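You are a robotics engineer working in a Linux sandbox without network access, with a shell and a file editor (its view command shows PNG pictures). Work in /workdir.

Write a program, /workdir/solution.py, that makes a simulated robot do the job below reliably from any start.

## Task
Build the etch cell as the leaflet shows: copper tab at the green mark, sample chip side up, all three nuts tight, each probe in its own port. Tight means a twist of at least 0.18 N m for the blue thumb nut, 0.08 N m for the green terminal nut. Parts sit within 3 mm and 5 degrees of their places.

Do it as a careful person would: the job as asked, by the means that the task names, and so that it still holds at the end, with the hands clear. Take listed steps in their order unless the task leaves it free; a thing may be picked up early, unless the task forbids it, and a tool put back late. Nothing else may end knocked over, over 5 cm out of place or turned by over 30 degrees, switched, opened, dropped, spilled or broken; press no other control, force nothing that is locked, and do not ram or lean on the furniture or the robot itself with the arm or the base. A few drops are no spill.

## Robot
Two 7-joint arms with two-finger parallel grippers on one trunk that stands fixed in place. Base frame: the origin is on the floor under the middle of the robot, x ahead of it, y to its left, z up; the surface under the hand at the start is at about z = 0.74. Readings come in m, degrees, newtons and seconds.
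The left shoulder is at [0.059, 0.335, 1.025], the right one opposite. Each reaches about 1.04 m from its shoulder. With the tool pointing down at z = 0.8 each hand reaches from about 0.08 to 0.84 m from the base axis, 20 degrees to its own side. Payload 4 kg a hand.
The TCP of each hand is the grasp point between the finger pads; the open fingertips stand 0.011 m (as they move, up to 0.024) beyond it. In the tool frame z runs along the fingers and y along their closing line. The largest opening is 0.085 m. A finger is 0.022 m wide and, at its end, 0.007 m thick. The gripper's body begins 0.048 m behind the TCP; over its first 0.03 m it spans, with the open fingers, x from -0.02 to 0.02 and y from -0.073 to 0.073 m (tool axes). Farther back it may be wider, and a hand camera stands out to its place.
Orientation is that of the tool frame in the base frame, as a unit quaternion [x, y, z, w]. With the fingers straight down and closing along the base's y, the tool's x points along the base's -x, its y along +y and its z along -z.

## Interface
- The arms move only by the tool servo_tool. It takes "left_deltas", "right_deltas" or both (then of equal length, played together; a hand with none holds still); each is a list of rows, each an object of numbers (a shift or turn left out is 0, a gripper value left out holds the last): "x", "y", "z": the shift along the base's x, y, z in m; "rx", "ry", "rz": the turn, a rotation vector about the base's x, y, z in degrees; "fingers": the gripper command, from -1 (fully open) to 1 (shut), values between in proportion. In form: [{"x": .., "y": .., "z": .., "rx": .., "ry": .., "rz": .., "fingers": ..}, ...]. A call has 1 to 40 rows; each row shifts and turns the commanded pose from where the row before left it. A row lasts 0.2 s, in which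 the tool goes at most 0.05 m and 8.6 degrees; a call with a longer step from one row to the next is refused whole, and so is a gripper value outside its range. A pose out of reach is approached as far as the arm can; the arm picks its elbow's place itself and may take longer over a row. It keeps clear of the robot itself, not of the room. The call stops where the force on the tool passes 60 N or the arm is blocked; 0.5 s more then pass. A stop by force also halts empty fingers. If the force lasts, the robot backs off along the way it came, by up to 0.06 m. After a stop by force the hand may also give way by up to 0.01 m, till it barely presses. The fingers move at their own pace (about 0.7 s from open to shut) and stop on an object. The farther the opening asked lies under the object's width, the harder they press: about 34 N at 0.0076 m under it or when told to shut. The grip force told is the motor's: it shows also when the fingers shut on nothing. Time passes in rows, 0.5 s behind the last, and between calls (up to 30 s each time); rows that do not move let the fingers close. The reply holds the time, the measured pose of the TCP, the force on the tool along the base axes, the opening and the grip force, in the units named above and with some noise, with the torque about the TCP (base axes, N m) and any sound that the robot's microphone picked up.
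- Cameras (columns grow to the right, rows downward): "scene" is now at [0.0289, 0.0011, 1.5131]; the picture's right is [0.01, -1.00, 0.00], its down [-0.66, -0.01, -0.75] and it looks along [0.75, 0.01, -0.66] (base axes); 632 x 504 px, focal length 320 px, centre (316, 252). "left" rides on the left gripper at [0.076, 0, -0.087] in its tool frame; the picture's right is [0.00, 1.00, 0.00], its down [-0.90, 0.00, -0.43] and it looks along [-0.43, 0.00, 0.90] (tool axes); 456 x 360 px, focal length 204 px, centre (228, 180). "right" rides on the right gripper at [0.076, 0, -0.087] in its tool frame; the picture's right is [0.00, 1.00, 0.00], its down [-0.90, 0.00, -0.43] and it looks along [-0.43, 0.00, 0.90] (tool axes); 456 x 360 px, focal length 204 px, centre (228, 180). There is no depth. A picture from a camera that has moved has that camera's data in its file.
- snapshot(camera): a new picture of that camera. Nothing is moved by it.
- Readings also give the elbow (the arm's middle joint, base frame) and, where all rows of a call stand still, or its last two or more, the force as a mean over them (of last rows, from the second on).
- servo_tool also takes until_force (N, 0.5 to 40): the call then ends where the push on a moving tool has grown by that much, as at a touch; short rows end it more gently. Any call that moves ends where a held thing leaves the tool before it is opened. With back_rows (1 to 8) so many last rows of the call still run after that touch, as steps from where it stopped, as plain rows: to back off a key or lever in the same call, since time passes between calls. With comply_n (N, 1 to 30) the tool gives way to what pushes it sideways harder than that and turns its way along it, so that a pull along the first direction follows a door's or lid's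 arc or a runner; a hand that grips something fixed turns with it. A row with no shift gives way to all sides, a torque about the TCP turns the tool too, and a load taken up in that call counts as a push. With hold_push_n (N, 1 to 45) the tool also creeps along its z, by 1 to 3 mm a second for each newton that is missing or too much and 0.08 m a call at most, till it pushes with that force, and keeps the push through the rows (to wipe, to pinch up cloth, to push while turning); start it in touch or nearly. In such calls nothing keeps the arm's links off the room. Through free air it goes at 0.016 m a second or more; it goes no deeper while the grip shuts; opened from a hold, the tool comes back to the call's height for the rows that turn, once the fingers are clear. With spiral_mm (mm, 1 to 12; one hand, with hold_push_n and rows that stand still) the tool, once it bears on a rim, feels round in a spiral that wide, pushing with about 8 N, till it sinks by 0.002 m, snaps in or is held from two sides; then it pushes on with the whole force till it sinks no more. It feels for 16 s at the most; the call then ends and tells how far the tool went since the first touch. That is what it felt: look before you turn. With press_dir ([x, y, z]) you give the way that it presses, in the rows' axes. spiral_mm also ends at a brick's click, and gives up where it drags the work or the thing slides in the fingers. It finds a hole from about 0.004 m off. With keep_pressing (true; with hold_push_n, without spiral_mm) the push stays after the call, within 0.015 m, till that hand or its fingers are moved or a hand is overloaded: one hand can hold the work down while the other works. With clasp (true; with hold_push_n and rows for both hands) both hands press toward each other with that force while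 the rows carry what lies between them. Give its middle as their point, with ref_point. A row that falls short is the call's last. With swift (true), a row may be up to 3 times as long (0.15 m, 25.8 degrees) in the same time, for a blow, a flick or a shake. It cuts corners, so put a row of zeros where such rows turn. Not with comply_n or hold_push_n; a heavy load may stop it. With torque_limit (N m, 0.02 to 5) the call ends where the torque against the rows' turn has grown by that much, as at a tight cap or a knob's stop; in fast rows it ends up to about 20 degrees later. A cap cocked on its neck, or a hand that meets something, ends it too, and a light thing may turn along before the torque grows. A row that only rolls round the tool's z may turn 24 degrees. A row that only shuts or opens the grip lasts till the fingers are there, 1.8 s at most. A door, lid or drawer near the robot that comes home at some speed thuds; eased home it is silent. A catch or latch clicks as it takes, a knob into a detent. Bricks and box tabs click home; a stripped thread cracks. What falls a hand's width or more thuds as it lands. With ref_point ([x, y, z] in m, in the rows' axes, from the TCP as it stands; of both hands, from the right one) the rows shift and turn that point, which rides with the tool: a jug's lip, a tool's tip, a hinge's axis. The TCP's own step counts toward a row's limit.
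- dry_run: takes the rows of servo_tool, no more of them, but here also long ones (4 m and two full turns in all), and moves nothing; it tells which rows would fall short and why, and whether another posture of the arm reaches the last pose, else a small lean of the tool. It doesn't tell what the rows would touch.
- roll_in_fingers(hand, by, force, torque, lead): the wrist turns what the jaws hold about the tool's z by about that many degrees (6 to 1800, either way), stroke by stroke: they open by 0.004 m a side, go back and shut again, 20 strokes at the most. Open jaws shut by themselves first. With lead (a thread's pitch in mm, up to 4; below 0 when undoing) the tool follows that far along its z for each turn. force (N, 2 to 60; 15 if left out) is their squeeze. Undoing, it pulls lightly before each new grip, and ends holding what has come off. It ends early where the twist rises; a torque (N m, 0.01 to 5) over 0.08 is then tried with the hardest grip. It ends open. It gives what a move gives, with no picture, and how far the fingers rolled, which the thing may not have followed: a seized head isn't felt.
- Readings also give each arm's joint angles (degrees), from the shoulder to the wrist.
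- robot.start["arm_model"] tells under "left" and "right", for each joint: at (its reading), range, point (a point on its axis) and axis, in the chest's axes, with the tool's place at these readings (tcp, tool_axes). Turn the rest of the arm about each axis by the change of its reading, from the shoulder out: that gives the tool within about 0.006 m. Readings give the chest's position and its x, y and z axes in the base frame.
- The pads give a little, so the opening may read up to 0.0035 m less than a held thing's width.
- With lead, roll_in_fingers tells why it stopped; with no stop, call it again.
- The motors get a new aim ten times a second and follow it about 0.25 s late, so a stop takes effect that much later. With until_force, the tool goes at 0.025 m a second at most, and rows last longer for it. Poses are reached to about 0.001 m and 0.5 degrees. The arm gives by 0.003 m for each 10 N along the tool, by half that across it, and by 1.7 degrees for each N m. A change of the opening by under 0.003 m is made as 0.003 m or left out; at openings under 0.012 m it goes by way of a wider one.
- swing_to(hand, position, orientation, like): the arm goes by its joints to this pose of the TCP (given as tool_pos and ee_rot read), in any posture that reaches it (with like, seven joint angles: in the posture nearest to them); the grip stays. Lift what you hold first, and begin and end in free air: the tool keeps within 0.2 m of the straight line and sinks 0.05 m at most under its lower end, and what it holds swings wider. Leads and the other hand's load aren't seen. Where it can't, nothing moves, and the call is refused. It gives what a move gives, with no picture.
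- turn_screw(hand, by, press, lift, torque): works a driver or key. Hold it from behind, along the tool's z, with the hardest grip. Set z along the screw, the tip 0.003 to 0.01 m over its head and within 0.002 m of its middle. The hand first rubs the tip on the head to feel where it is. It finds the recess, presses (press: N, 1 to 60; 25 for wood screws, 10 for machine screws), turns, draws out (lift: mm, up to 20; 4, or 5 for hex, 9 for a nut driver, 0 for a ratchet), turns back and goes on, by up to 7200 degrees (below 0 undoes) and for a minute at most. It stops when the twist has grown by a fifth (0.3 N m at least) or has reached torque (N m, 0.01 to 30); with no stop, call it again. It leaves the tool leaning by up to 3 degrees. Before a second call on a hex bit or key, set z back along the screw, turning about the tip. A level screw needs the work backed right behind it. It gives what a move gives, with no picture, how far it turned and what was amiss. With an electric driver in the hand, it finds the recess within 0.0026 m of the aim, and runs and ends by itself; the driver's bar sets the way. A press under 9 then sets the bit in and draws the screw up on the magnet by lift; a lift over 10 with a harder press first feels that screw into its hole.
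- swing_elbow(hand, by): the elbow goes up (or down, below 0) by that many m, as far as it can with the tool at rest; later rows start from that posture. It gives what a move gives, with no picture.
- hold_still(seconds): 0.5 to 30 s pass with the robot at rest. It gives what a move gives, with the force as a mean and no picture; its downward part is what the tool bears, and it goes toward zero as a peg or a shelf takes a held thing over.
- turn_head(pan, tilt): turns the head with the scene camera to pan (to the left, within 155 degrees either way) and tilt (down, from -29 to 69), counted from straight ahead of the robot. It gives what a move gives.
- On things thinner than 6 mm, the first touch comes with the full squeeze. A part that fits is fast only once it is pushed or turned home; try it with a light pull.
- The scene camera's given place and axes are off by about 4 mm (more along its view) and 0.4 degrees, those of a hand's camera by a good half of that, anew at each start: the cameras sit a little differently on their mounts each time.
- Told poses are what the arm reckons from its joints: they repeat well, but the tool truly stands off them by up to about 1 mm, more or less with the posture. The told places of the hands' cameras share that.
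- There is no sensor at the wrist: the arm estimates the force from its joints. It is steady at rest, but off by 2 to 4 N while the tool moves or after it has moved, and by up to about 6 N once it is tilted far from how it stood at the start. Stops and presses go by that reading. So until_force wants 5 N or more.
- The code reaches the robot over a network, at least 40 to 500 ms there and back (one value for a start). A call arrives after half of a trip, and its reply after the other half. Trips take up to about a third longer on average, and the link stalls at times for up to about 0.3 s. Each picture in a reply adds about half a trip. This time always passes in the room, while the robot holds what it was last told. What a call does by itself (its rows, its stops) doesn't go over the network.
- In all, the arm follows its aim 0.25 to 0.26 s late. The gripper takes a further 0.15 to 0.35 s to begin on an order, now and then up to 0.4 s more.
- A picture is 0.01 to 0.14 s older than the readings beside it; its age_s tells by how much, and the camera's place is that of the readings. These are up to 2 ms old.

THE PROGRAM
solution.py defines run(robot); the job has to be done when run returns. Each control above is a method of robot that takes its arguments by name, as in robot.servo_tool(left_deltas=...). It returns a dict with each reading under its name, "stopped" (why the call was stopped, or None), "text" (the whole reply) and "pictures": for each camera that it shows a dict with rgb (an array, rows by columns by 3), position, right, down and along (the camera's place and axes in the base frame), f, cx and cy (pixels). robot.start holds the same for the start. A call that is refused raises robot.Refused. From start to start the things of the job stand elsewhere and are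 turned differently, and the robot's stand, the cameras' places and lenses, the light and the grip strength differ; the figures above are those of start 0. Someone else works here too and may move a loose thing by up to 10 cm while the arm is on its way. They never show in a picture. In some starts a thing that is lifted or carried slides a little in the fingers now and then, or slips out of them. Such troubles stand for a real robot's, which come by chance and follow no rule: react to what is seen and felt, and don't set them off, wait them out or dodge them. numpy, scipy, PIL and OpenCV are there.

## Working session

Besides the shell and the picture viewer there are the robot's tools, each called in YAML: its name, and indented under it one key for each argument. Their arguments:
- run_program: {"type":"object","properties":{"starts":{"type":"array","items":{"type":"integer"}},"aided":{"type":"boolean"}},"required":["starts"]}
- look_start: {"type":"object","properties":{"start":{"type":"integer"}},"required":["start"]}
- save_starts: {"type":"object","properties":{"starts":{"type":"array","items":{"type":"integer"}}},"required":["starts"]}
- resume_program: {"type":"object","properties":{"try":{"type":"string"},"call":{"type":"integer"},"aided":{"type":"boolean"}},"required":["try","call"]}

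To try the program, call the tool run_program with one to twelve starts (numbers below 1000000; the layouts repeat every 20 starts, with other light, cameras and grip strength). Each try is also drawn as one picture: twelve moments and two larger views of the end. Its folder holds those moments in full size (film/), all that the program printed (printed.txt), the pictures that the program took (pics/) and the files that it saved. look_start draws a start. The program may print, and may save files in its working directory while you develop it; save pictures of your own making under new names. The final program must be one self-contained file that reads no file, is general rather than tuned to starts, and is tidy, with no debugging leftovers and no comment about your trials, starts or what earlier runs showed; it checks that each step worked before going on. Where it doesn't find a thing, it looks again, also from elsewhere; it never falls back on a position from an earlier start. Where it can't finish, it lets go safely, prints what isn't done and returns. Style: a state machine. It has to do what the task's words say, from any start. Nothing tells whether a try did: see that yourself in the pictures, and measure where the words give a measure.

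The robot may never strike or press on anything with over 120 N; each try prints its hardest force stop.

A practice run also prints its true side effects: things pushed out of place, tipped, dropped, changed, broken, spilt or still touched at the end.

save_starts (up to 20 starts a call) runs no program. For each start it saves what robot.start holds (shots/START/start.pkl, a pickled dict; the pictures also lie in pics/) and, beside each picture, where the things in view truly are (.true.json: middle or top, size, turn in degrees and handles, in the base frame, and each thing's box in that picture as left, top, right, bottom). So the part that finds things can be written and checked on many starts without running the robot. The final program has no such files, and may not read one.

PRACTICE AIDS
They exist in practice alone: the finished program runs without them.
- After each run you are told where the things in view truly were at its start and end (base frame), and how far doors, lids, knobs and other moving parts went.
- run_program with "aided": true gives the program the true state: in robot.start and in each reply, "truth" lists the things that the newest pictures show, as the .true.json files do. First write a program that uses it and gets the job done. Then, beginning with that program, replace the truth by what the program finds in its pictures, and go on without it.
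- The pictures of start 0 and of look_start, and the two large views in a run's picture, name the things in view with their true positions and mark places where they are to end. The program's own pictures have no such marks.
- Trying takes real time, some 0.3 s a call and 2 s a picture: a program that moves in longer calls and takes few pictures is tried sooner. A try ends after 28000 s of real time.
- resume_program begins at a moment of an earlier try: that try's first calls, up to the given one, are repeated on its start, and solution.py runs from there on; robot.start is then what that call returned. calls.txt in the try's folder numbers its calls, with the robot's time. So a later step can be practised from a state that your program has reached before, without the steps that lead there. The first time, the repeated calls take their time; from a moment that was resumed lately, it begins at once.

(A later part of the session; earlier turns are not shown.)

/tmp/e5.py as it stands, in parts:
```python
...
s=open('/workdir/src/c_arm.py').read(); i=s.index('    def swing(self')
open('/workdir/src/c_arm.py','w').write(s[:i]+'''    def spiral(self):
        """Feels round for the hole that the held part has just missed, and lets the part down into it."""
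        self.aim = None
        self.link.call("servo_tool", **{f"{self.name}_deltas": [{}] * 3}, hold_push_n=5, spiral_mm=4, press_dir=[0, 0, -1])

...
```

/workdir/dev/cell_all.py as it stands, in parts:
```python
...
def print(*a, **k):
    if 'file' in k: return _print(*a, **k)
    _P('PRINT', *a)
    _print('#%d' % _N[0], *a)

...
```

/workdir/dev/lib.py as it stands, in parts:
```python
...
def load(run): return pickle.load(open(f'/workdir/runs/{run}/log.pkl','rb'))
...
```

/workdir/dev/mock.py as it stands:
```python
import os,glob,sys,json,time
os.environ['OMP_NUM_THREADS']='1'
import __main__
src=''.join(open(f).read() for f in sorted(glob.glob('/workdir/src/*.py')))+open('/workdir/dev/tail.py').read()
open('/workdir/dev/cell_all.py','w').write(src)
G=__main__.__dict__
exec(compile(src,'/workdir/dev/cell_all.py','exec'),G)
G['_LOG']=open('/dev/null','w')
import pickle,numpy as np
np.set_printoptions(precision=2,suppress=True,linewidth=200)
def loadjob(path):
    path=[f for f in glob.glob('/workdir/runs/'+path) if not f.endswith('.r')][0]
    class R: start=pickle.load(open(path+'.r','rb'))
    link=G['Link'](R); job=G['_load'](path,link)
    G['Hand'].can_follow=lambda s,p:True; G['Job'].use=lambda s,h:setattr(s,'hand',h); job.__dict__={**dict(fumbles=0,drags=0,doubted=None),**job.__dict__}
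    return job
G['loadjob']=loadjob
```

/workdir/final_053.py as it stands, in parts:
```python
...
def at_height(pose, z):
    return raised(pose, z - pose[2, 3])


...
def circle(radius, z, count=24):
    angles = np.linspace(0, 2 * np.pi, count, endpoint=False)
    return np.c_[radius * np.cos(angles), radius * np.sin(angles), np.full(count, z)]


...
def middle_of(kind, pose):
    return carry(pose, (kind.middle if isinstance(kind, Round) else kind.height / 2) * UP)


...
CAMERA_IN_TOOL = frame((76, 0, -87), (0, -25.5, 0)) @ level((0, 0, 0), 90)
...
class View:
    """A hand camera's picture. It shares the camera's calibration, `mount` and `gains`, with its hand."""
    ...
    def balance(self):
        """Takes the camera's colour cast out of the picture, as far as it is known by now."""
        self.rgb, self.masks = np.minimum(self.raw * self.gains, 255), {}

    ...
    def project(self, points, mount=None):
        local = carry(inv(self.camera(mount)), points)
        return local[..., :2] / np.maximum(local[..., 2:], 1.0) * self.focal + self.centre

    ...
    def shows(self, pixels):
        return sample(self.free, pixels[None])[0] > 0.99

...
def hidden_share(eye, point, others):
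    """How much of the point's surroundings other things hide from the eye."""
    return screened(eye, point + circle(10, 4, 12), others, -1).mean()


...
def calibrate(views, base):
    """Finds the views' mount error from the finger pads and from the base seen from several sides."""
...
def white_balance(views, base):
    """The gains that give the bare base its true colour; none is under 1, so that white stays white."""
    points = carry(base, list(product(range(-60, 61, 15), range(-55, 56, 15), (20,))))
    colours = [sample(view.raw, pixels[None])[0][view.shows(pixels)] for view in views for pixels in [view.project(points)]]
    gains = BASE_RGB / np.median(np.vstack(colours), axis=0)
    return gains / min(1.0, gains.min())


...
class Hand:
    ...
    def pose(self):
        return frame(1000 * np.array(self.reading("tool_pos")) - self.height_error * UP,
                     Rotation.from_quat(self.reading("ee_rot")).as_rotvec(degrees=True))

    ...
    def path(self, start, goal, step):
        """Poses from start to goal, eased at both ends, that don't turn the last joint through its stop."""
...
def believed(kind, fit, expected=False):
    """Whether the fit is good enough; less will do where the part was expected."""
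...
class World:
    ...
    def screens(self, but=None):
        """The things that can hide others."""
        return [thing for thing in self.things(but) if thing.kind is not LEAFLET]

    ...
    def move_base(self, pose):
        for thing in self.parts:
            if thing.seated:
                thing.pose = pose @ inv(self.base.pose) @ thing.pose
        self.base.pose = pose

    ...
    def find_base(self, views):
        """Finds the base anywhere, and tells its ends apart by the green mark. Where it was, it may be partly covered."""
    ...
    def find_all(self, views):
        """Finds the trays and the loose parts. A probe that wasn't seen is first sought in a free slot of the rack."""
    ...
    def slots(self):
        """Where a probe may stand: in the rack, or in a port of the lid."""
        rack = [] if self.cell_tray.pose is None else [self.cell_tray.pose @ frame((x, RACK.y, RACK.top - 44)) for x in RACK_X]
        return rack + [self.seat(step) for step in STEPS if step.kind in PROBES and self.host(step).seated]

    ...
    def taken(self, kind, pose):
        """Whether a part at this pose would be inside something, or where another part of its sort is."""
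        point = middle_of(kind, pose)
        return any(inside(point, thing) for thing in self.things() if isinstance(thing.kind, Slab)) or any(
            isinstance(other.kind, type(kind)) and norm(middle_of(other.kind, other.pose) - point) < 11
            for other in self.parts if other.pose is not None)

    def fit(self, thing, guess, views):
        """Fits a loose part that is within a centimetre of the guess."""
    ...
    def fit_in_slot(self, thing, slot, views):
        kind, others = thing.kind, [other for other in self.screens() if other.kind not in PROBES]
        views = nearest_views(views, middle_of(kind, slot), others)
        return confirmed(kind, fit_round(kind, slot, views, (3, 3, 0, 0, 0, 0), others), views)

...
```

```bash
cd /workdir && sed -n 2010,2122p solution.py; sed -n 2365,2420p solution.py
```

```text
            return shifted(tool, goal[:3, 3] + height * UP - (tool @ self.held)[:3, 3])
        return raised(goal, height) @ inv(self.held)

    def height_over_seat(self):
        return (self.hand.pose @ self.held - self.world.seat(self.step))[2, 3]

    def missed(self, again=True):
        """Backs off the guide, to try again or to put the part back and take it anew."""
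        self.misses += 1
        self.hand.feel(at_height(self.hand.pose, self.over_seat(self.step.entry + 10)[2, 3]), 3, force=25)
        if self.misses > 3 or not again:
            raise Trouble("it does not go in")
        return State.ALIGN

    def seated(self, step, thing, views):
        """Whether the pictures show the part in this step's seat; if so, the step is done."""
        if not self.world.sight_seated(step, thing, views):
            return False
        self.done[step] = thing
        return True

    # Helpers for getting clear

    def put_back(self):
        """Takes the held part back to where it lay. One that has caught on something is not pulled at any more."""
        place = self.plan.start @ inv(self.held)
        try:
            if apart(self.hand.pose, place) + norm(turn_between(self.hand.pose, place)) > 10:
                self.hand.travel(raised(place, LIFT), self.clear_height(), step=28.0)
            self.lower(self.plan.start)
        except Cornered:
            raise
        except Trouble as trouble:
            print(f"While putting it back: {trouble}")

    def empty_hand(self):
        hand = self.hand
        if self.held is not None and hand.holds(self.thing.kind.width):
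            self.put_back()
        if self.held is not None and not hand.holds(self.thing.kind.width):
            self.thing.pose, self.held = at_height(hand.pose @ self.held, TABLE_Z + TRAY_FLOOR), None
        if self.thing is not None and hand.pose[2, 3] < self.clear_height() - 3 or self.held is not None:
            self.release()
        self.rise()

    def get_clear(self):
        """Leaves both hands empty and parked, with the arms in their usual posture."""
        try:
            self.empty_hand()
        except Cornered:
            self.hand.unwind()
            self.empty_hand()
        for hand in self.hands:
            hand.park()

    # Helpers for planning

    def seat_target(self):
        step = self.step
        seat = raised(self.world.seat(step, like=self.thing.pose), step.drop)
        # Only from above can the camera tell where a probe's tip is.
        pitches = IN_LINE if step.thread else CAMERA_ABOVE if step.kind in PROBES else ANY_PITCH
        return Target(spun(seat) if isinstance(step.kind, Round) else [seat], step.entry - step.drop, step.lowest_tips, pitches)

    def spot_targets(self):
        """Ways to set the part down in front of the base, the most useful first."""
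        kind = self.thing.kind
        spot = free_spot(self.world.base.pose, self.world.things(but=self.thing), 110 if isinstance(kind, Slab) else 60)
        upright = level((*spot, TABLE_Z), yaw_of(self.world.base.pose))
        if isinstance(kind, Slab):      # a slanting grip, whose fingertips stand out under the slab, has to let go early
            flat = [Target([upright @ level(gap * UP, turn + side * off) for turn in kind.turns for side in (-1, 1)],
                           lowest_tips=TIP_GAP - gap) for gap in (0, 4) for off in (0, 45, 90)]
            return [Target(tipping(kind, upright, lean)) for lean in (120, 110) if kind is OVERTURNED_LID] + flat
        lying = centred_at(kind, np.array((*spot, TABLE_Z + kind.width / 2)), 90)
        return [Target(spun(upright))] * (kind not in PROBES) + [Target([
            turned(lying, way * UP, middle_of(kind, lying)) @ level((0, 0, 0), over)
            for way in (60, 90, 120, 240, 270, 300) for over in (0, 180)])]

    def can_go_straight(self):
        """Whether the part lies so that its pose in the fingers will be known well enough for its seat."""
        kind, pose = self.thing.kind, self.thing.pose
        if kind in PROBES and abs(tilt_of(pose) - 90) < 0.1:
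            return part_room(self.world.things(but=self.thing), kind, pose) > 3     # so it rests on nothing else
        return kind is COPPER or tilt_of(pose) < 8 and kind is not OVERTURNED_LID

    def plan_move(self):
        """Finds the best way to the part's seat or, failing that, to a better place; returns whether there is one."""
        direct = [self.seat_target()] if self.can_go_straight() else []
        hands = sorted(self.hands, key=lambda hand: (hand is self.cornered.get(self.step), hand is not self.hand))
        for gap, target, hand in product((FINGER_GAP, CRAMPED_GAP), direct + self.spot_targets(), hands):
            for plan in islice(plan_moves(self.thing, target, [hand], self.world.things(but=self.thing), gap), 12):
                self.use(hand)
                take, leave = plan.start @ plan.grip, plan.goal @ plan.grip
                over_take, over_leave = (at_height(pose, self.clear_height(plan.grip)) for pose in (take, leave))
                if hand.can_follow([over_take, take, over_take, over_leave, leave]):
                    self.plan, self.to_seat, self.thing.pose = plan, target in direct, plan.start
                    return True
        return False

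    def count_detour(self):
        self.detours[self.step] += 1
        if self.detours[self.step] % 6 == 0:
            raise Trouble("it does not get any nearer to its seat")

    # States

    def survey(self):
        """Finds the things of the job, and calibrates both cameras on the base."""
        world, views = self.world, []
        if self.thing is None:
            for hand in self.hands:
                hand.park()
        for hand in self.hands:
        self.world.sight_host(self.step, self.views[-1], [])
        if not self.seated(self.step, self.thing, self.views):
            raise Trouble("it is not seen in its seat")
        return State.SQUARE_UP if self.step.kind is CHIP else State.NEXT_STEP

    def square_up(self):
        """Turns the sample in its window, under the fingertips, if its chip does not lie square to the plate."""
        pose = level(self.thing.pose[:3, 3], yaw_of(self.world.seat(self.step)))
        askew = chip_turn(pose, self.views)
        if abs(askew) < 3:
            return State.NEXT_STEP
        if self.twists == MOST_TWISTS:
            print(f"{CHIP.name}: it stays turned by {abs(askew):.0f} degrees")
            return State.NEXT_STEP
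        self.twists += 1
        del self.done[self.step]
        point = carry(pose, (FILLED_WINDOW.height + fingertip(0)) * UP)
        self.use(min(self.hands, key=lambda hand: norm(point - hand.shoulder)))
        self.touch(self.hand.upright(point, 140 + self.hand.side * askew / 2))
        self.hand.drag(turn=-askew)
        return State.CHECK

    def inspect(self):
        """Looks over the finished cell; a probe that is no longer in its port is put there again."""
        ports = [step for step in STEPS if step.kind in PROBES]
        self.look_at(np.mean([middle_of(step.kind, self.world.seat(step)) for step in ports], axis=0), 100)
        self.sight_cell(self.views[-1])
        for step in ports:
            if not self.seated(step, self.done[step], self.views):
                self.done.pop(step).seated = False
                raise Trouble(f"the {step.kind.name} is no longer in its port")
        return State.FINISH

    def recover(self):
        """Starts the step afresh with a new look at the cell; after repeated trouble, at the whole table."""
        self.get_clear()
        if self.outdated or self.troubles[self.step] % 3 == 0:
            return State.SURVEY
        self.world.find_base(self.circle_cell())
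        return State.NEXT_STEP

    def finish(self):
        """Leaves the hands empty and clear, and tells what isn't done."""
        for _ in range(3):
            try:
                self.get_clear()
                break
            except Trouble as trouble:
                print(f"While getting clear: {trouble}")
        missing = [step.kind.name for step in STEPS if step not in self.done]
        print(f"Not done: {', '.join(missing)}." if missing else "The etch cell is built.")
        return State.DONE


def run(robot):
    Job(robot).run()
```

```bash
cd /workdir && cat dev/lib.py | head -70; cat dev/tsurv.py | head -50; cat dev/build.sh; sed -n 1845,1935p solution.py
```

```text
import pickle, numpy as np, cv2
from PIL import Image, ImageDraw
def load(run): return pickle.load(open(f'/workdir/runs/{run}/log.pkl','rb'))
def sheet(ims,cols,out,sc=1,rot=False,labels=None):
    L=[]
    for i,a in enumerate(ims):
        a=np.clip(a,0,255).astype(np.uint8)
        if a.ndim==2: a=np.dstack([a]*3)
        if rot: a=a[::-1,::-1]
        im=Image.fromarray(np.ascontiguousarray(a))
        if sc!=1: im=im.resize((int(im.width*sc),int(im.height*sc)),Image.BICUBIC)
        ImageDraw.Draw(im).text((3,3),str(labels[i] if labels else i),fill=(255,0,0))
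        L.append(im)
    w=max(i.width for i in L);h=max(i.height for i in L)
    W=Image.new('RGB',(w*cols,h*((len(L)+cols-1)//cols)))
    for i,im in enumerate(L): W.paste(im,((i%cols)*w,(i//cols)*h))
    W.save(out)
# tsurv.py GLOB part parts : redo the survey's search on the recorded pictures and list what is off
import mock,glob,os,pickle,sys,time,json,re
def truth(start):
    out=[]
    for f in sorted(glob.glob('/workdir/shots/%d/pics/*.true.json'%(start%20)),key=lambda f:'scene' not in f):
        a=json.load(open(f)); a=a if isinstance(a,list) else a['things']
        for t in a:
            if 'centre' in t and not any(u['name']==t['name'] and norm(np.subtract(u['centre'],t['centre']))<.005 for u in out): out.append(t)
    return out
def same(kind,t):
    a,b=kind.name.split(),t['name'].split()
    return a[0]==b[0] and (kind in PROBES)==(abs(t['size'][2]-.075)<.002)
for d in sorted(glob.glob('/workdir/runs/'+sys.argv[1]))[int(sys.argv[2])::int(sys.argv[3])]:
    run=d.split('/')[-1]; T=truth(int(run.split('start')[1]))
    f=sorted(glob.glob(d+'/states/*NEXT_STEP'))[0]; job=loadjob(f[len('/workdir/runs/'):]); W=job.world
    M=pickle.load(open(d+'/meta.pkl','rb')); ns=sorted(n for n in M['meta'] if n<=int(os.path.basename(f)[:4]))
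    views=[_view(d,n,M['mounts'][M['meta'][n][0]]) for n in ns[:4]+ns[8:12]]
    t0=time.time(); W.find_all(views); out=[]
    for p in W.parts:
        if p.pose is None: out.append(p.kind.name+' MISSING'); continue
        h=carry(p.pose,p.kind.hull()); c=carry(p.pose,(p.kind.hull().max(0)+p.kind.hull().min(0))/2)
        ts=[t for t in T if same(p.kind,t)]
        if not ts: out.append(p.kind.name+' no truth'); continue
        t=min(ts,key=lambda t:norm(1000*np.array(t['centre'])-c)); e=c-1000*np.array(t['centre'])
        if norm(e)>4 or abs(tilt_of(p.pose)-t['tilt'])>6: out.append('%s err %s tilt %.0f/%d'%(p.kind.name,np.round(e),tilt_of(p.pose),t['tilt']))
    _print(run,'%.0fs'%(time.time()-t0),'; '.join(out))
#!/bin/bash
# build.sh dev '{"stop":["NEXT_STEP",0]}' | build.sh final
cd /workdir
if [ "$1" = dev ]; then cat src/*.py dev/tail.py > solution.py; echo "${2:-{\}}" > dev/cfg.json; else cat src/*.py > solution.py; fi
python3 -m py_compile solution.py && rm -rf __pycache__
        self.drags = 0          # since a part was last taken
        self.misses = 0         # tries to feed the held part onto its guide
        self.twists = 0         # tries to turn the sample in its window
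        self.sweeps = 0

    def run(self):
        while self.state is not State.DONE:
            self.state = self.advance()

    def advance(self):
        try:
            return getattr(self, self.state.name.lower())()
        except Trouble as trouble:
            self.troubles[self.step] += 1
            if isinstance(trouble, Cornered):
                self.cornered[self.step] = self.hand
            print(f"{self.step.kind.name}: {trouble}")
            return State.RECOVER if self.troubles[self.step] < MOST_TROUBLES else State.FINISH

    # Helpers for moving and looking

    def use(self, hand):
        """Makes this the working hand, with the other one out of its way."""
        if hand is not self.hand:
            self.rise()
            self.views = []
        self.hand = hand
        for other in self.hands:
            if other is not hand:
                other.park()

    def clear_height(self, grip=None):
        """The height of the TCP at which the hand passes over everything, with what it holds or is to hold by this grip."""
        held = self.held if grip is None else inv(grip)
        if held is None:
            return self.world.top() + 45
        return self.world.top(but=self.thing) + 15 + max(30, carry(held, self.thing.kind.hull())[:, 2].max())

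    def rise(self):
        if self.hand.pose[2, 3] < self.clear_height() - 3:
            self.hand.move(at_height(self.hand.pose, self.clear_height()))

    def look_from(self, pose):
        self.hand.travel(pose, self.clear_height(), step=45.0 if self.held is None else 28.0)
        return self.hand.look()

    def look_at(self, point, distance):
        """Two pictures of the point, from the sides where least stands in the way. Each new try varies them."""
        distance, others = max(distance, self.clear_height() - point[2]), self.world.screens(but=self.thing)
        change = 20 * ((self.troubles[self.step] + self.detours[self.step] + 1) % 3 - 1)
        poses = [self.hand.facing(point, distance, roll + change) for roll in (165, 85, 235, 45)]
        poses.sort(key=lambda pose: hidden_share((pose @ CAMERA_IN_TOOL)[:3, 3], point, others) // 0.2)
        self.rise()
        self.hand.set_fingers(WIDEST)
        self.views = [self.look_from(pose) for pose in poses[:2]]

    def sweep(self, hand, nearer=0):
        """Pictures of the hand's half of the table."""
        self.use(hand)
        hand.set_fingers(WIDEST)
        roll = SURVEY_ROLLS[self.sweeps % len(SURVEY_ROLLS)]
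        return [self.look_from(hand.upright(np.array((x - nearer, hand.side * y, 950.0)), roll)) for x, y in SURVEY_PLACES]

    def circle_cell(self):
        """Pictures of the cell from all sides."""
        self.rise()
        self.hand.set_fingers(WIDEST)
        over = at_height(self.world.base.pose, max(TABLE_Z + 160, self.clear_height()))[:3, 3]
        return [self.look_from(self.hand.upright(over, roll)) for roll in (30, 100, 170, 240)]

    def calibrate_hand(self):
        hand, views = self.hand, self.circle_cell()
        fit = calibrate(views, self.world.base.pose)
        if fit.quality < 0.7:
            hand.mount[:] = 0
            raise Trouble(f"the {hand.name} camera could not be calibrated")
        hand.gains[:] = white_balance(views, fit.pose)
        hand.height_error, hand.calibrated = fit.pose[2, 3] - TABLE_Z, True
        self.world.move_base(at_height(fit.pose, TABLE_Z))

    def sight_cell(self, view, views=()):
        """Measures the base in the view or, failing that, looks for it in the other views."""
        if not (self.world.sight_cell(view, self.carried(view)) or views and self.world.find_base(views)):
            self.outdated = True
            raise Trouble("the base is not where it was")

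    def touch(self, tool):
        """Sets the shut fingertips down on a part, with the tool near this pose."""
        self.hand.set_fingers(0)
        self.hand.travel(raised(tool, 25), self.clear_height())
        if not self.hand.feel(raised(tool, 5), 4):
```

```bash
cd /workdir && sed -n 250,312p solution.py; sed -n 415,475p solution.py; sed -n 838,950p solution.py; sed -n 1060,1126p solution.py; sed -n 1566,1584p solution.py; sed -n 1175,1212p solution.py; ls runs/053_start1312/pics | grep png | sort -n | head -30 | tr '\n' ' '
```

```text
def probe(name, colour):
    return Round(name, colour, ((5, 0, 44), (14, 44, 68), (3.5, 68, 75)))


BASE = Slab("base", Colour((185, 240), (-1, 0.45), (0.15, 0.68)),
            (Box(230, 150, 0, 20), Box(8, 8, 20, STUD_TOP, x=-STUD_X), Box(8, 8, 20, STUD_TOP, x=STUD_X)),
            (Box(230, 150, 0, 20).outline(),))
BASE_RGB = np.array([100.0, 113.5, 124.0])
COPPER = Slab("copper plate", Colour((5, 40), (0.36, 2), (0.2, 2)),
              (Box(196, 36, 0, 5), Box(24, 48, 0, 5, y=-42), Box(6, 6, 5, TERMINAL_TOP, y=TERMINAL_Y)),
              (Outline([(-98, -18), (-12, -18), (-12, -66), (12, -66), (12, -18), (98, -18), (98, 18), (-98, 18),
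                        (-98, -18)], 5, 5),),
              ((-STUD_X, 4.7, 5, 5), (STUD_X, 4.7, 5, 5)), turns=(0,))
BEIGE = plate("beige sample plate", Colour((30, 62), (0.16, 0.5), (0.4, 2)), 48, 10, 15.7)
SEAL = plate("black seal plate", Colour(saturation=(-1, 0.33), value=(-1, 0.40)), 44, 5, 10)
BODY = Slab("white cell body", Colour(saturation=(-1, 0.15), value=(0.55, 2)),
            (Box(100, 52, 12, 55), Box(196, 52, 0, 12)),
            (Box(100, 52, 12, 55).outline(footed=False),
             Outline([(-44.5, -20), (-44.5, 20), (44.5, 20), (44.5, -20), (-44.5, -20)], 55, 43, footed=False),
             Outline([(50, -26), (98, -26), (98, 26), (50, 26)], 12, 12),
             Outline([(-50, 26), (-98, 26), (-98, -26), (-50, -26)], 12, 12)),
            ((-STUD_X, 4.6, 12, 12), (STUD_X, 4.6, 12, 12)))
PORTS_X = (-34.5, -11.5, 11.5, 34.5)
LID = Slab("grey lid", Colour((170, 290), (-1, 0.24), (0.4, 0.97)),
           (Box(100, 52, 6, 16), Box(87, 39, 0, 6)), (Box(100, 52, 6, 16).outline(),),
           tuple((x, 3.4, 16, 16) for x in PORTS_X))
OVERTURNED_LID = replace(LID, boxes=(Box(100, 52, 0, 10), Box(87, 39, 10, 16)),
                         outlines=(Box(100, 52, 0, 10).outline(), Box(87, 39, 10, 16).outline(footed=False)))
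LID_SIDES = (LID, OVERTURNED_LID)
RACK = Box(170, 26, TRAY_FLOOR, 54, y=122)
RACK_X = (-66, -22, 22, 66)
PLATE_TRAY = tray("plate tray", [Box(8, 230, TRAY_FLOOR, RAIL_TOP, x=s * 54, y=25) for s in (-1, 1)])
CELL_TRAY = tray("cell tray", [RACK])
# The leaflet leans back behind the trays; this is the space that the hands leave to it, in the cell tray's frame.
LEAFLET = Slab("leaflet", Colour(), tuple(Box(440, 200, 0, z + 15, x=-288, y=286 + 0.56 * z) for z in range(0, 270, 15)), ())

GREEN = Colour((100, 153), (0.3, 2), (0.12, 2))
BLUE = Colour((207, 236), (0.36, 2), (0.2, 2))
BRASS = Colour((25, 62), (0.25, 2), (0.3, 2))
JET = Colour(saturation=(-1, 0.35), value=(-1, 0.28))
WARMTH = np.array([1.0, 0.0, -1.0])         # red less blue
CHIP = Round("purple chip sample", Colour((240, 300), (0.16, 2), (0.12, 2)), ((28, 0, 1), (29.8, 1, 9)), 11)
YELLOW_PAD = (-3, -3, 0)                    # on the square chip, from the middle of the sample's face
FILLED_WINDOW = Round("chip in its window", CHIP.colour, ((31.4, 0, 10),))
RING = Round("orange ring", Colour((5, 35), (0.36, 2), (0.25, 2)), ((22, 0, 5),), 9.5)
THUMB_NUT = Round("blue thumb nut", BLUE, ((17, 0, 5), (26.5, 5, 16)), 8)
TERMINAL_NUT = Round("green terminal nut", GREEN, ((14, 0, 5), (21.5, 5, 16)), 6)
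NUTS = (THUMB_NUT, TERMINAL_NUT)
RED_PROBE = probe("red probe", Colour((340, 372), (0.4, 2), (0.2, 2)))
BLUE_PROBE = probe("blue probe", BLUE)
BLACK_PROBE = probe("black probe", Colour(saturation=(-1, 0.35), value=(-1, 0.42)))
YELLOW_PROBE = probe("yellow probe", Colour((40, 66), (0.48, 2), (0.3, 2)))
PROBES = (RED_PROBE, BLUE_PROBE, BLACK_PROBE, YELLOW_PROBE)     # from left to right, seen from the green mark


@dataclass(eq=False)
class Thing:
    kind: object
    pose: np.ndarray = None     # None while its place isn't known
    seated: bool = False        # whether it is on the cell, and goes where that goes

    """The image at an array of pixel positions with two leading axes; zero outside of it."""
    return cv2.remap(image, np.float32(pixels), None, cv2.INTER_LINEAR)


class View:
    """A hand camera's picture. It shares the camera's calibration, `mount` and `gains`, with its hand."""

    def __init__(self, picture, tcp, mount, gains, opening):
        self.raw = cv2.GaussianBlur(np.float32(picture["rgb"]), (0, 0), 0.6)
        self.focal = picture["f"]
        self.centre = np.array([picture["cx"], picture["cy"]]) - 0.5
        axes = np.array([picture["right"], picture["down"], picture["along"]]).T
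        self.tool = frame(tcp, Rotation.from_matrix(axes @ CAMERA_IN_TOOL[:3, :3].T).as_rotvec(degrees=True))
        self.told = self.tool @ CAMERA_IN_TOOL
        self.mount, self.gains = mount, gains
        self.balance()
        self.free = np.zeros(self.rgb.shape[:2], np.float32)
        self.free[2:-2, 2:-2] = 1
        for hull in gripper_hulls(opening):
            corners = cv2.convexHull(np.int32(np.round(self.project(carry(self.tool, hull)))))
            cv2.fillConvexPoly(self.free, corners, 0)
        self.free = cv2.erode(self.free, np.ones((3, 3), np.uint8))

    def balance(self):
        """Takes the camera's colour cast out of the picture, as far as it is known by now."""
        self.rgb, self.masks = np.minimum(self.raw * self.gains, 255), {}

    def camera(self, mount=None):
        mount = self.mount if mount is None else mount
        return self.told @ frame(mount[:3], mount[3:])

    @property
    def eye(self):
        return self.camera()[:3, 3]

    def project(self, points, mount=None):
        local = carry(inv(self.camera(mount)), points)
        return local[..., :2] / np.maximum(local[..., 2:], 1.0) * self.focal + self.centre

    def on_plane(self, pixel, z):
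        ray = self.camera()[:3, :3] @ np.append((pixel - self.centre) / self.focal, 1)
        return self.eye + ray * (z - self.eye[2]) / min(ray[2], -1e-6)

    def scale(self, point):
        """Pixels per millimetre at a point."""
        return self.focal / max(carry(inv(self.camera()), point)[2], 1.0)

    def shows(self, pixels):
        return sample(self.free, pixels[None])[0] > 0.99

    def colours(self, points):
        """The HSV colours at those of the points that are in view."""
        pixels = self.project(points)
        seen = self.shows(pixels)
        return to_hsv(sample(self.rgb, pixels[None])[0])[seen]

    def mask(self, colour):
        if colour not in self.masks:
            self.masks[colour] = np.uint8((colour.match(to_hsv(self.rgb)) > 0.5) & (self.free > 0))
        return self.masks[colour]



def grown(mask, by):
    return cv2.dilate(mask, cv2.getStructuringElement(cv2.MORPH_ELLIPSE, (2 * by + 1,) * 2))


def round_match(kind, pose, views):
    """The share of the part's coloured drum that has its colour."""
    points = carry(pose, np.vstack([circle(0.36 * kind.width, z) for z in (kind.high - 1, kind.high)]))
    hsv = np.vstack([np.zeros((0, 3)), *(view.colours(points) for view in views)])
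    matches = np.maximum(kind.colour.paled(0.4).match(hsv), kind.colour.bleached().match(hsv))
    return float(matches.mean()) if len(matches) >= 10 else 0.0


def nudged(kind, pose, by):
    """The pose of a round part, shifted and turned about its middle in its own axes."""
    return pose @ frame(kind.middle * UP) @ frame(by[:3], by[3:6]) @ frame(-kind.middle * UP)


def fit_round(kind, guess, views, sigma, others=()):
    """Fits the pose to the pictures. sigma tells how well the guess is known, in the part's own axes."""
    x = np.zeros(7)     # the last unknown is how much the lens widens or narrows the shapes
    for blur in (2.5, 1.6, 0.7, 0.7):
        windows = [Window(kind, nudged(kind, guess, x), view, blur, others) for view in views]
        windows = [window for window in windows if len(window.pixels) > 25]
        if not windows:
            return Fit(guess, 0.0)
        x = solve(lambda v: np.concatenate([w.misses(nudged(kind, guess, v), v[6]).ravel() for w in windows]) / (20 * blur),
                  x, np.zeros(7), (*sigma, 0.2), trust=0.06 * blur ** 3)
    pose = nudged(kind, guess, x)
    explained = np.mean([window.explained(pose, x[6]) for window in windows])
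    return Fit(pose, float(explained) * min(1.0, round_match(kind, pose, views) / 0.4))


class Patch:
    """The pixels on and round a part, and how much of each has the part's colour."""

    def __init__(self, kind, pose, view, blur):
        self.kind, self.view, self.blur = kind, view, np.hypot(1.2 * blur, 0.8)
        middle = middle_of(kind, pose)
        reach = min(0.8 * np.hypot(kind.width, kind.high - kind.low) * view.scale(middle) + 2 * blur, 60)
        steps = np.arange(-reach, reach, max(1.0, 0.7 * blur))
        pixels = np.dstack(np.meshgrid(steps, steps)).reshape(-1, 2)
        pixels = np.float32(pixels[norm(pixels, axis=1) < reach] + view.project(middle))
        mask = cv2.GaussianBlur(np.float32(view.mask(kind.colour.paled(0.6))), (0, 0), blur)
        seen = view.shows(pixels)
        self.pixels, self.shares = pixels[seen], sample(mask, pixels[None])[0][seen]

    def misses(self, pose, swell):
        """The part drawn at this pose less the picture. Its narrow drums and its bore are not coloured."""
        kind, drawn = self.kind, 0.0
        eye = carry(inv(pose), self.view.eye)[2]

        def covered(points, grow):
            return cover(self.pixels, self.view.project(carry(pose, points)), grow, self.blur)

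        for diameter, bottom, top in kind.drums_toward(eye):
            coloured = diameter > 0.9 * kind.width
            rims = np.vstack([circle(diameter / 2, z) for z in (bottom, top)])
            drawn += (coloured - drawn) * covered(rims, swell if coloured else -swell)
        if kind.bore and not 0 < eye < kind.height:
            drawn *= 1 - 0.6 * covered(circle(kind.bore / 2, kind.height if eye > 0 else 0), -swell)
        return drawn - self.shares


def fit_patch(kind, guess, views, sigma):
    """Fits the pose to the part's colour alone, which shadows and shiny steel don't mislead."""
    x = np.zeros(7)
    for blur in (2.5, 1.5, 0.8, 0.8):
        patches = [Patch(kind, nudged(kind, guess, x), view, blur) for view in views]
        patches = [patch for patch in patches if len(patch.pixels) > 25]
        if not patches:
            return Fit(guess, 0.0)

        def misses(v):
            return np.concatenate([patch.misses(nudged(kind, guess, v), v[6]) for patch in patches])

        x = solve(lambda v: misses(v) / 0.2, x, np.zeros(7), (*sigma, 0.3), trust=0.3)
        x[6] = np.clip(x[6], -1.5, 1.5)
    return Fit(nudged(kind, guess, x), 1 - 1.3 * np.sum(misses(x) ** 2) / sum(np.sum(p.shares ** 2) + 1 for p in patches))


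def centred_at(kind, point, tilt=0.0, way=0.0):
    """The pose of a round part with its middle at the point, tilted toward a bearing."""
    return level(point, way) @ frame(turn=(0, tilt, 0)) @ frame(-kind.middle * UP)


def pin_contrast(pose, views):
    """How much warmer in colour the brass pin of a probe at this pose is than the head round it."""
    def warmth(view, points):
        return sample(view.rgb, view.project(carry(pose, points))[None])[0] @ WARMTH

    pin = list(product(range(-2, 3), range(-2, 3), (70, 72, 74)))
    return sum(warmth(view, pin).max() - np.median(warmth(view, circle(5.5, 67))) for view in views) / max(len(views), 1)


def confirmed(kind, fit, views):
    """The fit, with its quality lowered unless the part's colour fills its shape."""
    quality = min(fit.quality, 0.25 + fit_patch(kind, fit.pose, views, (1, 1, 1, 0, 0, 0)).quality)
    if kind is BLACK_PROBE:     # only its pin tells it from the black rack
        quality *= min(1.0, pin_contrast(fit.pose, views) / 30)
    return Fit(fit.pose, quality)


def fit_standing(kind, point, views, others):
    """Fits a round part that stands upright or leans on something."""
    upright = fit_round(kind, centred_at(kind, point), views, (8, 8, 8, 0, 0, 0), others)
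    point = middle_of(kind, upright.pose) if upright.quality > 0.5 else point
    leaning = best_of(fit_round(kind, centred_at(kind, point, 20, way), views, (4, 4, 4, 20, 20, 0), others)
                      for way in range(0, 360, 90))
    fit = leaning if 12 < tilt_of(leaning.pose) < 50 and leaning.quality > upright.quality + 0.012 else upright
    return confirmed(kind, fit, views)


def hidden_share(eye, point, others):
    """How much of the point's surroundings other things hide from the eye."""
    return screened(eye, point + circle(10, 4, 12), others, -1).mean()


def nearest_views(views, point, others):
    """Up to three of the views that show the point and its surroundings, the nearest first."""
    showing = [view for view in views if view.shows(view.project(point + circle(12, 0, 8))).all()]
    shares = [hidden_share(view.eye, point, others) for view in showing]
    clear = [view for view, share in zip(showing, shares) if share < min(shares) + 0.3]
    return sorted(clear, key=lambda view: norm(view.eye - point))[:3]


# ---------------------------------------------------------------------------------------------
# Calibrating a hand camera
# ---------------------------------------------------------------------------------------------

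def pad_edges(view, span):
    """The outlines of the wide open finger pads, matched in the picture."""
    samples = []
    for side in (-1, 1):
        y, z = side * WIDEST / 2, 10.05
        samples += [((-10.2, y, z - back), (0, -side, 0), (0, 0, 1)) for back in np.linspace(5, 20, 5)]
        samples += [((x, y, z), (0, -side, 0), (1, 0, 0)) for x in np.linspace(-7, 7, 5)]
        samples += [((9.3, y + side * out, z), (1, 0, 0), (0, 1, 0)) for out in (2, 3, 4, 5)]
    local, outward, along = np.array(samples, float).transpose(1, 0, 2)
    axes = view.tool[:3, :3].T
    pixels, across = image_normals(view, carry(view.tool, local), outward @ axes, along @ axes)
    offset, clear = view.trace(pixels, across, span, Colour(value=(-1, 0.4)))
    found = pixels + offset[:, None] * across
    use = clear & (sample(view.rgb, (found + 3 * across)[None])[0].max(axis=1) > 100)
    return Edges(view, local[use], found[use], across[use], np.full(use.sum(), 0.15 * span), len(local))


def calibrate(views, base):
    """Finds the views' mount error from the finger pads and from the base seen from several sides."""
    mount = views[0].mount
    x = np.zeros(6)
    for span in (9, 6, 4, 3, 2, 2):
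        pads = [pad_edges(view, span) for view in views]
        pose = base @ level(x[:3], x[5])
        edges = [slab_edges(BASE, pose, view, span) for view in views]

        def residuals(v):
            moved = base @ level(v[:3], v[5])
            return np.concatenate([e.misses(moved, v[6:]) / e.noise for e in edges]
                                  + [e.misses(e.view.tool, v[6:]) / e.noise for e in pads])

        result = solve(residuals, np.append(x, mount), np.zeros(12), (20, 20, 3, 0, 0, 5, 3, 3, 3, 0.3, 0.3, 0.3), 4)
        x, mount[:] = result[:6], result[6:]
    pose = base @ level(x[:3], x[5])
    close = sum(np.sum(np.abs(e.misses(pose)) < 0.7 + e.noise) for e in edges)
    return Fit(pose, close / max(sum(e.sought for e in edges), 1))


def white_balance(views, base):
    """The gains that give the bare base its true colour; none is under 1, so that white stays white."""
    points = carry(base, list(product(range(-60, 61, 15), range(-55, 56, 15), (20,))))
    colours = [sample(view.raw, pixels[None])[0][view.shows(pixels)] for view in views for pixels in [view.project(points)]]
    gains = BASE_RGB / np.median(np.vstack(colours), axis=0)
    return gains / min(1.0, gains.min())


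# ---------------------------------------------------------------------------------------------
# Moving the arms
# ---------------------------------------------------------------------------------------------
GOOD_SLAB, GOOD_ROUND, GOOD_FALLEN, GOOD_PROBE, GOOD_BLACK_PROBE = 0.72, 0.8, 0.75, 0.65, 0.35


def believed(kind, fit, expected=False):
    """Whether the fit is good enough; less will do where the part was expected."""
    if isinstance(kind, Slab):
        good = GOOD_SLAB
    elif tilt_of(fit.pose) > 50:
        good = GOOD_FALLEN
    else:
        good = GOOD_BLACK_PROBE if kind is BLACK_PROBE else GOOD_PROBE if kind in PROBES else GOOD_ROUND
    return fit.quality > good * (0.75 if expected else 1) and underside(kind, fit.pose) > TABLE_Z - 6


def inside(point, thing):
    """Whether the point lies well within the thing's outline, and well under its top."""
    x, y, z = carry(inv(thing.pose), point)
    return any(min(box.length / 2 - abs(x - box.x), box.width / 2 - abs(y - box.y), box.top - z) > 7 for box in thing.kind.boxes)

class Hand:
    def __init__(self, link, name):
        self.link, self.name = link, name
        self.side = 1 if name == "left" else -1
        shoulder = np.dot(link.readings["arm_model"][name]["point"][1], link.readings["chest axes"])
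        self.shoulder = 1000 * (shoulder + link.readings["chest position"])
        self.mount = np.zeros(6)                # the error of its camera's told place
        self.height_error = 0.0                 # and of its own told height
        self.gains = np.ones(3, np.float32)     # for its camera's red, green and blue
        self.calibrated = False
        self.aim = None                         # where it was last sent
        self.parked = False

    def reading(self, what):
        return self.link.readings[f"{self.name}_{what}"]

    @property
    def pose(self):
        return frame(1000 * np.array(self.reading("tool_pos")) - self.height_error * UP,
                     Rotation.from_quat(self.reading("ee_rot")).as_rotvec(degrees=True))

    @property
    def opening(self):
        return 1000 * self.reading("opening")

    def holds(self, width):
        return width - 5 < self.opening < width + 3

    def look(self):
        """Lets the arm settle and takes a picture."""
        self.link.call("hold_still", seconds=0.5)
        picture = self.link.call("snapshot", camera=self.name)["pictures"][self.name]
        return View(picture, self.pose[:3, 3], self.mount, self.gains, self.opening)

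    # Where the arm can go

    def arm(self, pose):
        """From the shoulder to the wrist."""
000_left.png 000_right.png 000_scene.png 008_left.png 011_left.png 015_left.png 018_left.png 024_left.png 027_left.png 031_left.png 035_left.png 042_right.png 045_right.png 049_right.png 052_right.png 058_right.png 061_right.png 065_right.png 069_right.png 075_left.png 079_left.png 084_left.png 091_left.png 095_left.png 098_left.png 101_left.png 105_left.png 115_left.png 119_left.png 123_left.png 
```

```bash
cd /workdir && cat > dev/rs.py <<'EOF'
# rs.py SOLUTION RUN... : replay the first survey of final-build runs from their pictures
import sys,glob,json,os,importlib.util,numpy as np,cv2,pickle
spec=importlib.util.spec_from_file_location('S',sys.argv[1]); S=importlib.util.module_from_spec(spec); sys.modules['S']=S; spec.loader.exec_module(S)
from numpy.linalg import norm
def files(run): return [f for f in sorted(glob.glob(run+'/pics/*.json'),key=lambda f:int(os.path.basename(f).split('_')[0])) if not os.path.basename(f).startswith('000')]
def view(f,cal,opening=None):
    j=json.load(open(f)); j['rgb']=cv2.imread(f[:-4]+'png')[...,::-1]
    if 'f' not in j: j['f']=j.get('focal',j.get('focal_px'))
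    hand=os.path.basename(f).split('_')[1][:-5]
    R=np.array([j['right'],j['down'],j['along']]).T@S.CAMERA_IN_TOOL[:3,:3].T
    tcp=1000*np.array(j['position'])-R@S.CAMERA_IN_TOOL[:3,3]-cal[hand]['h']*S.UP
    return S.View(j,tcp,cal[hand]['m'],cal[hand]['g'],S.WIDEST if opening is None else opening)
def survey(run):
    fs=files(run); cal={h:dict(m=np.zeros(6),g=np.ones(3,np.float32),h=0.) for h in('left','right')}
    W=S.World(); views=[]
    for k,h in((0,'left'),(8,'right')):
        views+=[view(f,cal) for f in fs[k:k+4]]; assert W.find_base(views)
        cv=[view(f,cal) for f in fs[k+4:k+8]]; fit=S.calibrate(cv,W.base.pose)
        cal[h]['g'][:]=S.white_balance(cv,fit.pose); cal[h]['h']=fit.pose[2,3]-S.TABLE_Z; W.move_base(S.at_height(fit.pose,S.TABLE_Z))
    for v in views: v.balance()
    W.find_all(views); return W,views,cal,fs
if __name__=='__main__':
  for run in sys.argv[2:]:
    W,views,cal,fs=survey(run); print(run)
    for p in W.parts:
        if p.kind in S.PROBES:
            print('  %-13s'%p.kind.name,None if p.pose is None else np.round(p.pose[:3,3]),' slot qualities',[round(W.fit_in_slot(p,s,views).quality,2) for s in W.slots()])
    print('  slots',[np.round(s[:2,3]).tolist() for s in W.slots()])
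EOF
cat runs/053_start1312/pics/008_left.json; time python3 dev/rs.py final_053.py runs/053_start1312; nproc
```

```text
{"position": [0.5009, -0.0244, 1.0371], "right": [-0.851, 0.5251, -0.001], "down": [0.4733, 0.7679, 0.4316], "along": [0.2274, 0.3668, -0.9021], "f": 204.3, "cx": 228.0, "cy": 180.0, "age_s": 0.11}runs/053_start1312
  yellow probe  [ 762. -229.  750.]  slot qualities [0.0, 0.0, np.float32(-44.99), np.float32(-14.32)]
  black probe   [ 759. -362.  750.]  slot qualities [0.0, 0.0, np.float64(0.0), np.float32(0.49)]
  blue probe    [ 762. -273.  750.]  slot qualities [0.0, 0.0, np.float32(-156.32), np.float32(-171.6)]
  red probe     [ 760. -318.  750.]  slot qualities [0.0, 0.0, 0.86, np.float32(-71.22)]
  slots [[762.0, -229.0], [762.0, -273.0], [762.0, -317.0], [762.0, -361.0]]
2
real	0m50.785s
user	0m50.064s
sys	0m0.148s
```

```bash
cd /workdir && cat > dev/rs2.py <<'EOF'
import sys; sys.argv=['x',sys.argv[1]]
exec(open('/workdir/dev/rs.py').read().split("if __name__")[0])
run='runs/053_start1312'
W,views,cal,fs=survey(run)
others=[o for o in W.screens() if o.kind not in S.PROBES]
for i,s in enumerate(W.slots()):
    p=S.middle_of(S.YELLOW_PROBE,s)
    print('slot',i,[(k,bool(v.shows(v.project(p+S.circle(12,0,8))).all()),round(float(S.hidden_share(v.eye,p,others)),2)) for k,v in enumerate(views) if k>=4])
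ims=[cv2.rotate(np.uint8(v.rgb[...,::-1]),cv2.ROTATE_180) for v in views[4:]]
def byn(n): return view([f for f in fs if int(os.path.basename(f).split('_')[0])==n][0],cal)
later=[byn(n) for n in (1052,1055,1058,1061)]
ims+=[cv2.rotate(np.uint8(v.rgb[...,::-1]),cv2.ROTATE_180) for v in later]
cv2.imwrite('pics/a.png',cv2.resize(np.vstack([np.hstack(ims[:4]),np.hstack(ims[4:])]),None,fx=.85,fy=.85,interpolation=cv2.INTER_AREA))
for t in W.parts:
    if t.kind not in S.PROBES: t.pose=None
close=[byn(855),byn(858)]
y=next(t for t in W.parts if t.kind is S.YELLOW_PROBE); y.pose=None
for s in W.slots():
    f=W.fit_in_slot(y,s,close); print('close look',np.round(s[:2,3]),round(float(f.quality),2),'believed',S.believed(y.kind,f),'taken',W.taken(y.kind,f.pose))
for k,vs in (('later survey',later),):
  for t in W.parts:
    if t.kind in S.PROBES: print(k,t.kind.name,[round(float(W.fit_in_slot(t,s,vs).quality),2) for s in W.slots()])
EOF
python3 dev/rs2.py final_053.py
```

```text
slot 0 [(4, False, 0.0), (5, False, 0.0), (6, False, 0.0), (7, False, 0.0)]
slot 1 [(4, False, 0.0), (5, False, 0.0), (6, False, 0.0), (7, False, 0.0)]
slot 2 [(4, False, 0.0), (5, True, 0.0), (6, True, 0.0), (7, False, 0.0)]
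slot 3 [(4, False, 0.0), (5, True, 0.0), (6, True, 0.0), (7, True, 0.0)]
close look [ 762. -229.] -140.27 believed False taken False
close look [ 762. -273.] 0.94 believed True taken True
close look [ 762. -317.] -7.58 believed False taken True
close look [ 762. -361.] -25.73 believed False taken True
later survey yellow probe [-12.72, 0.85, -45.47, -17.79]
later survey black probe [-0.02, -0.18, 0.0, 0.49]
later survey blue probe [0.8, -51.02, -155.16, -171.02]
later survey red probe [-59.97, -4.86, 0.87, -58.3]
```

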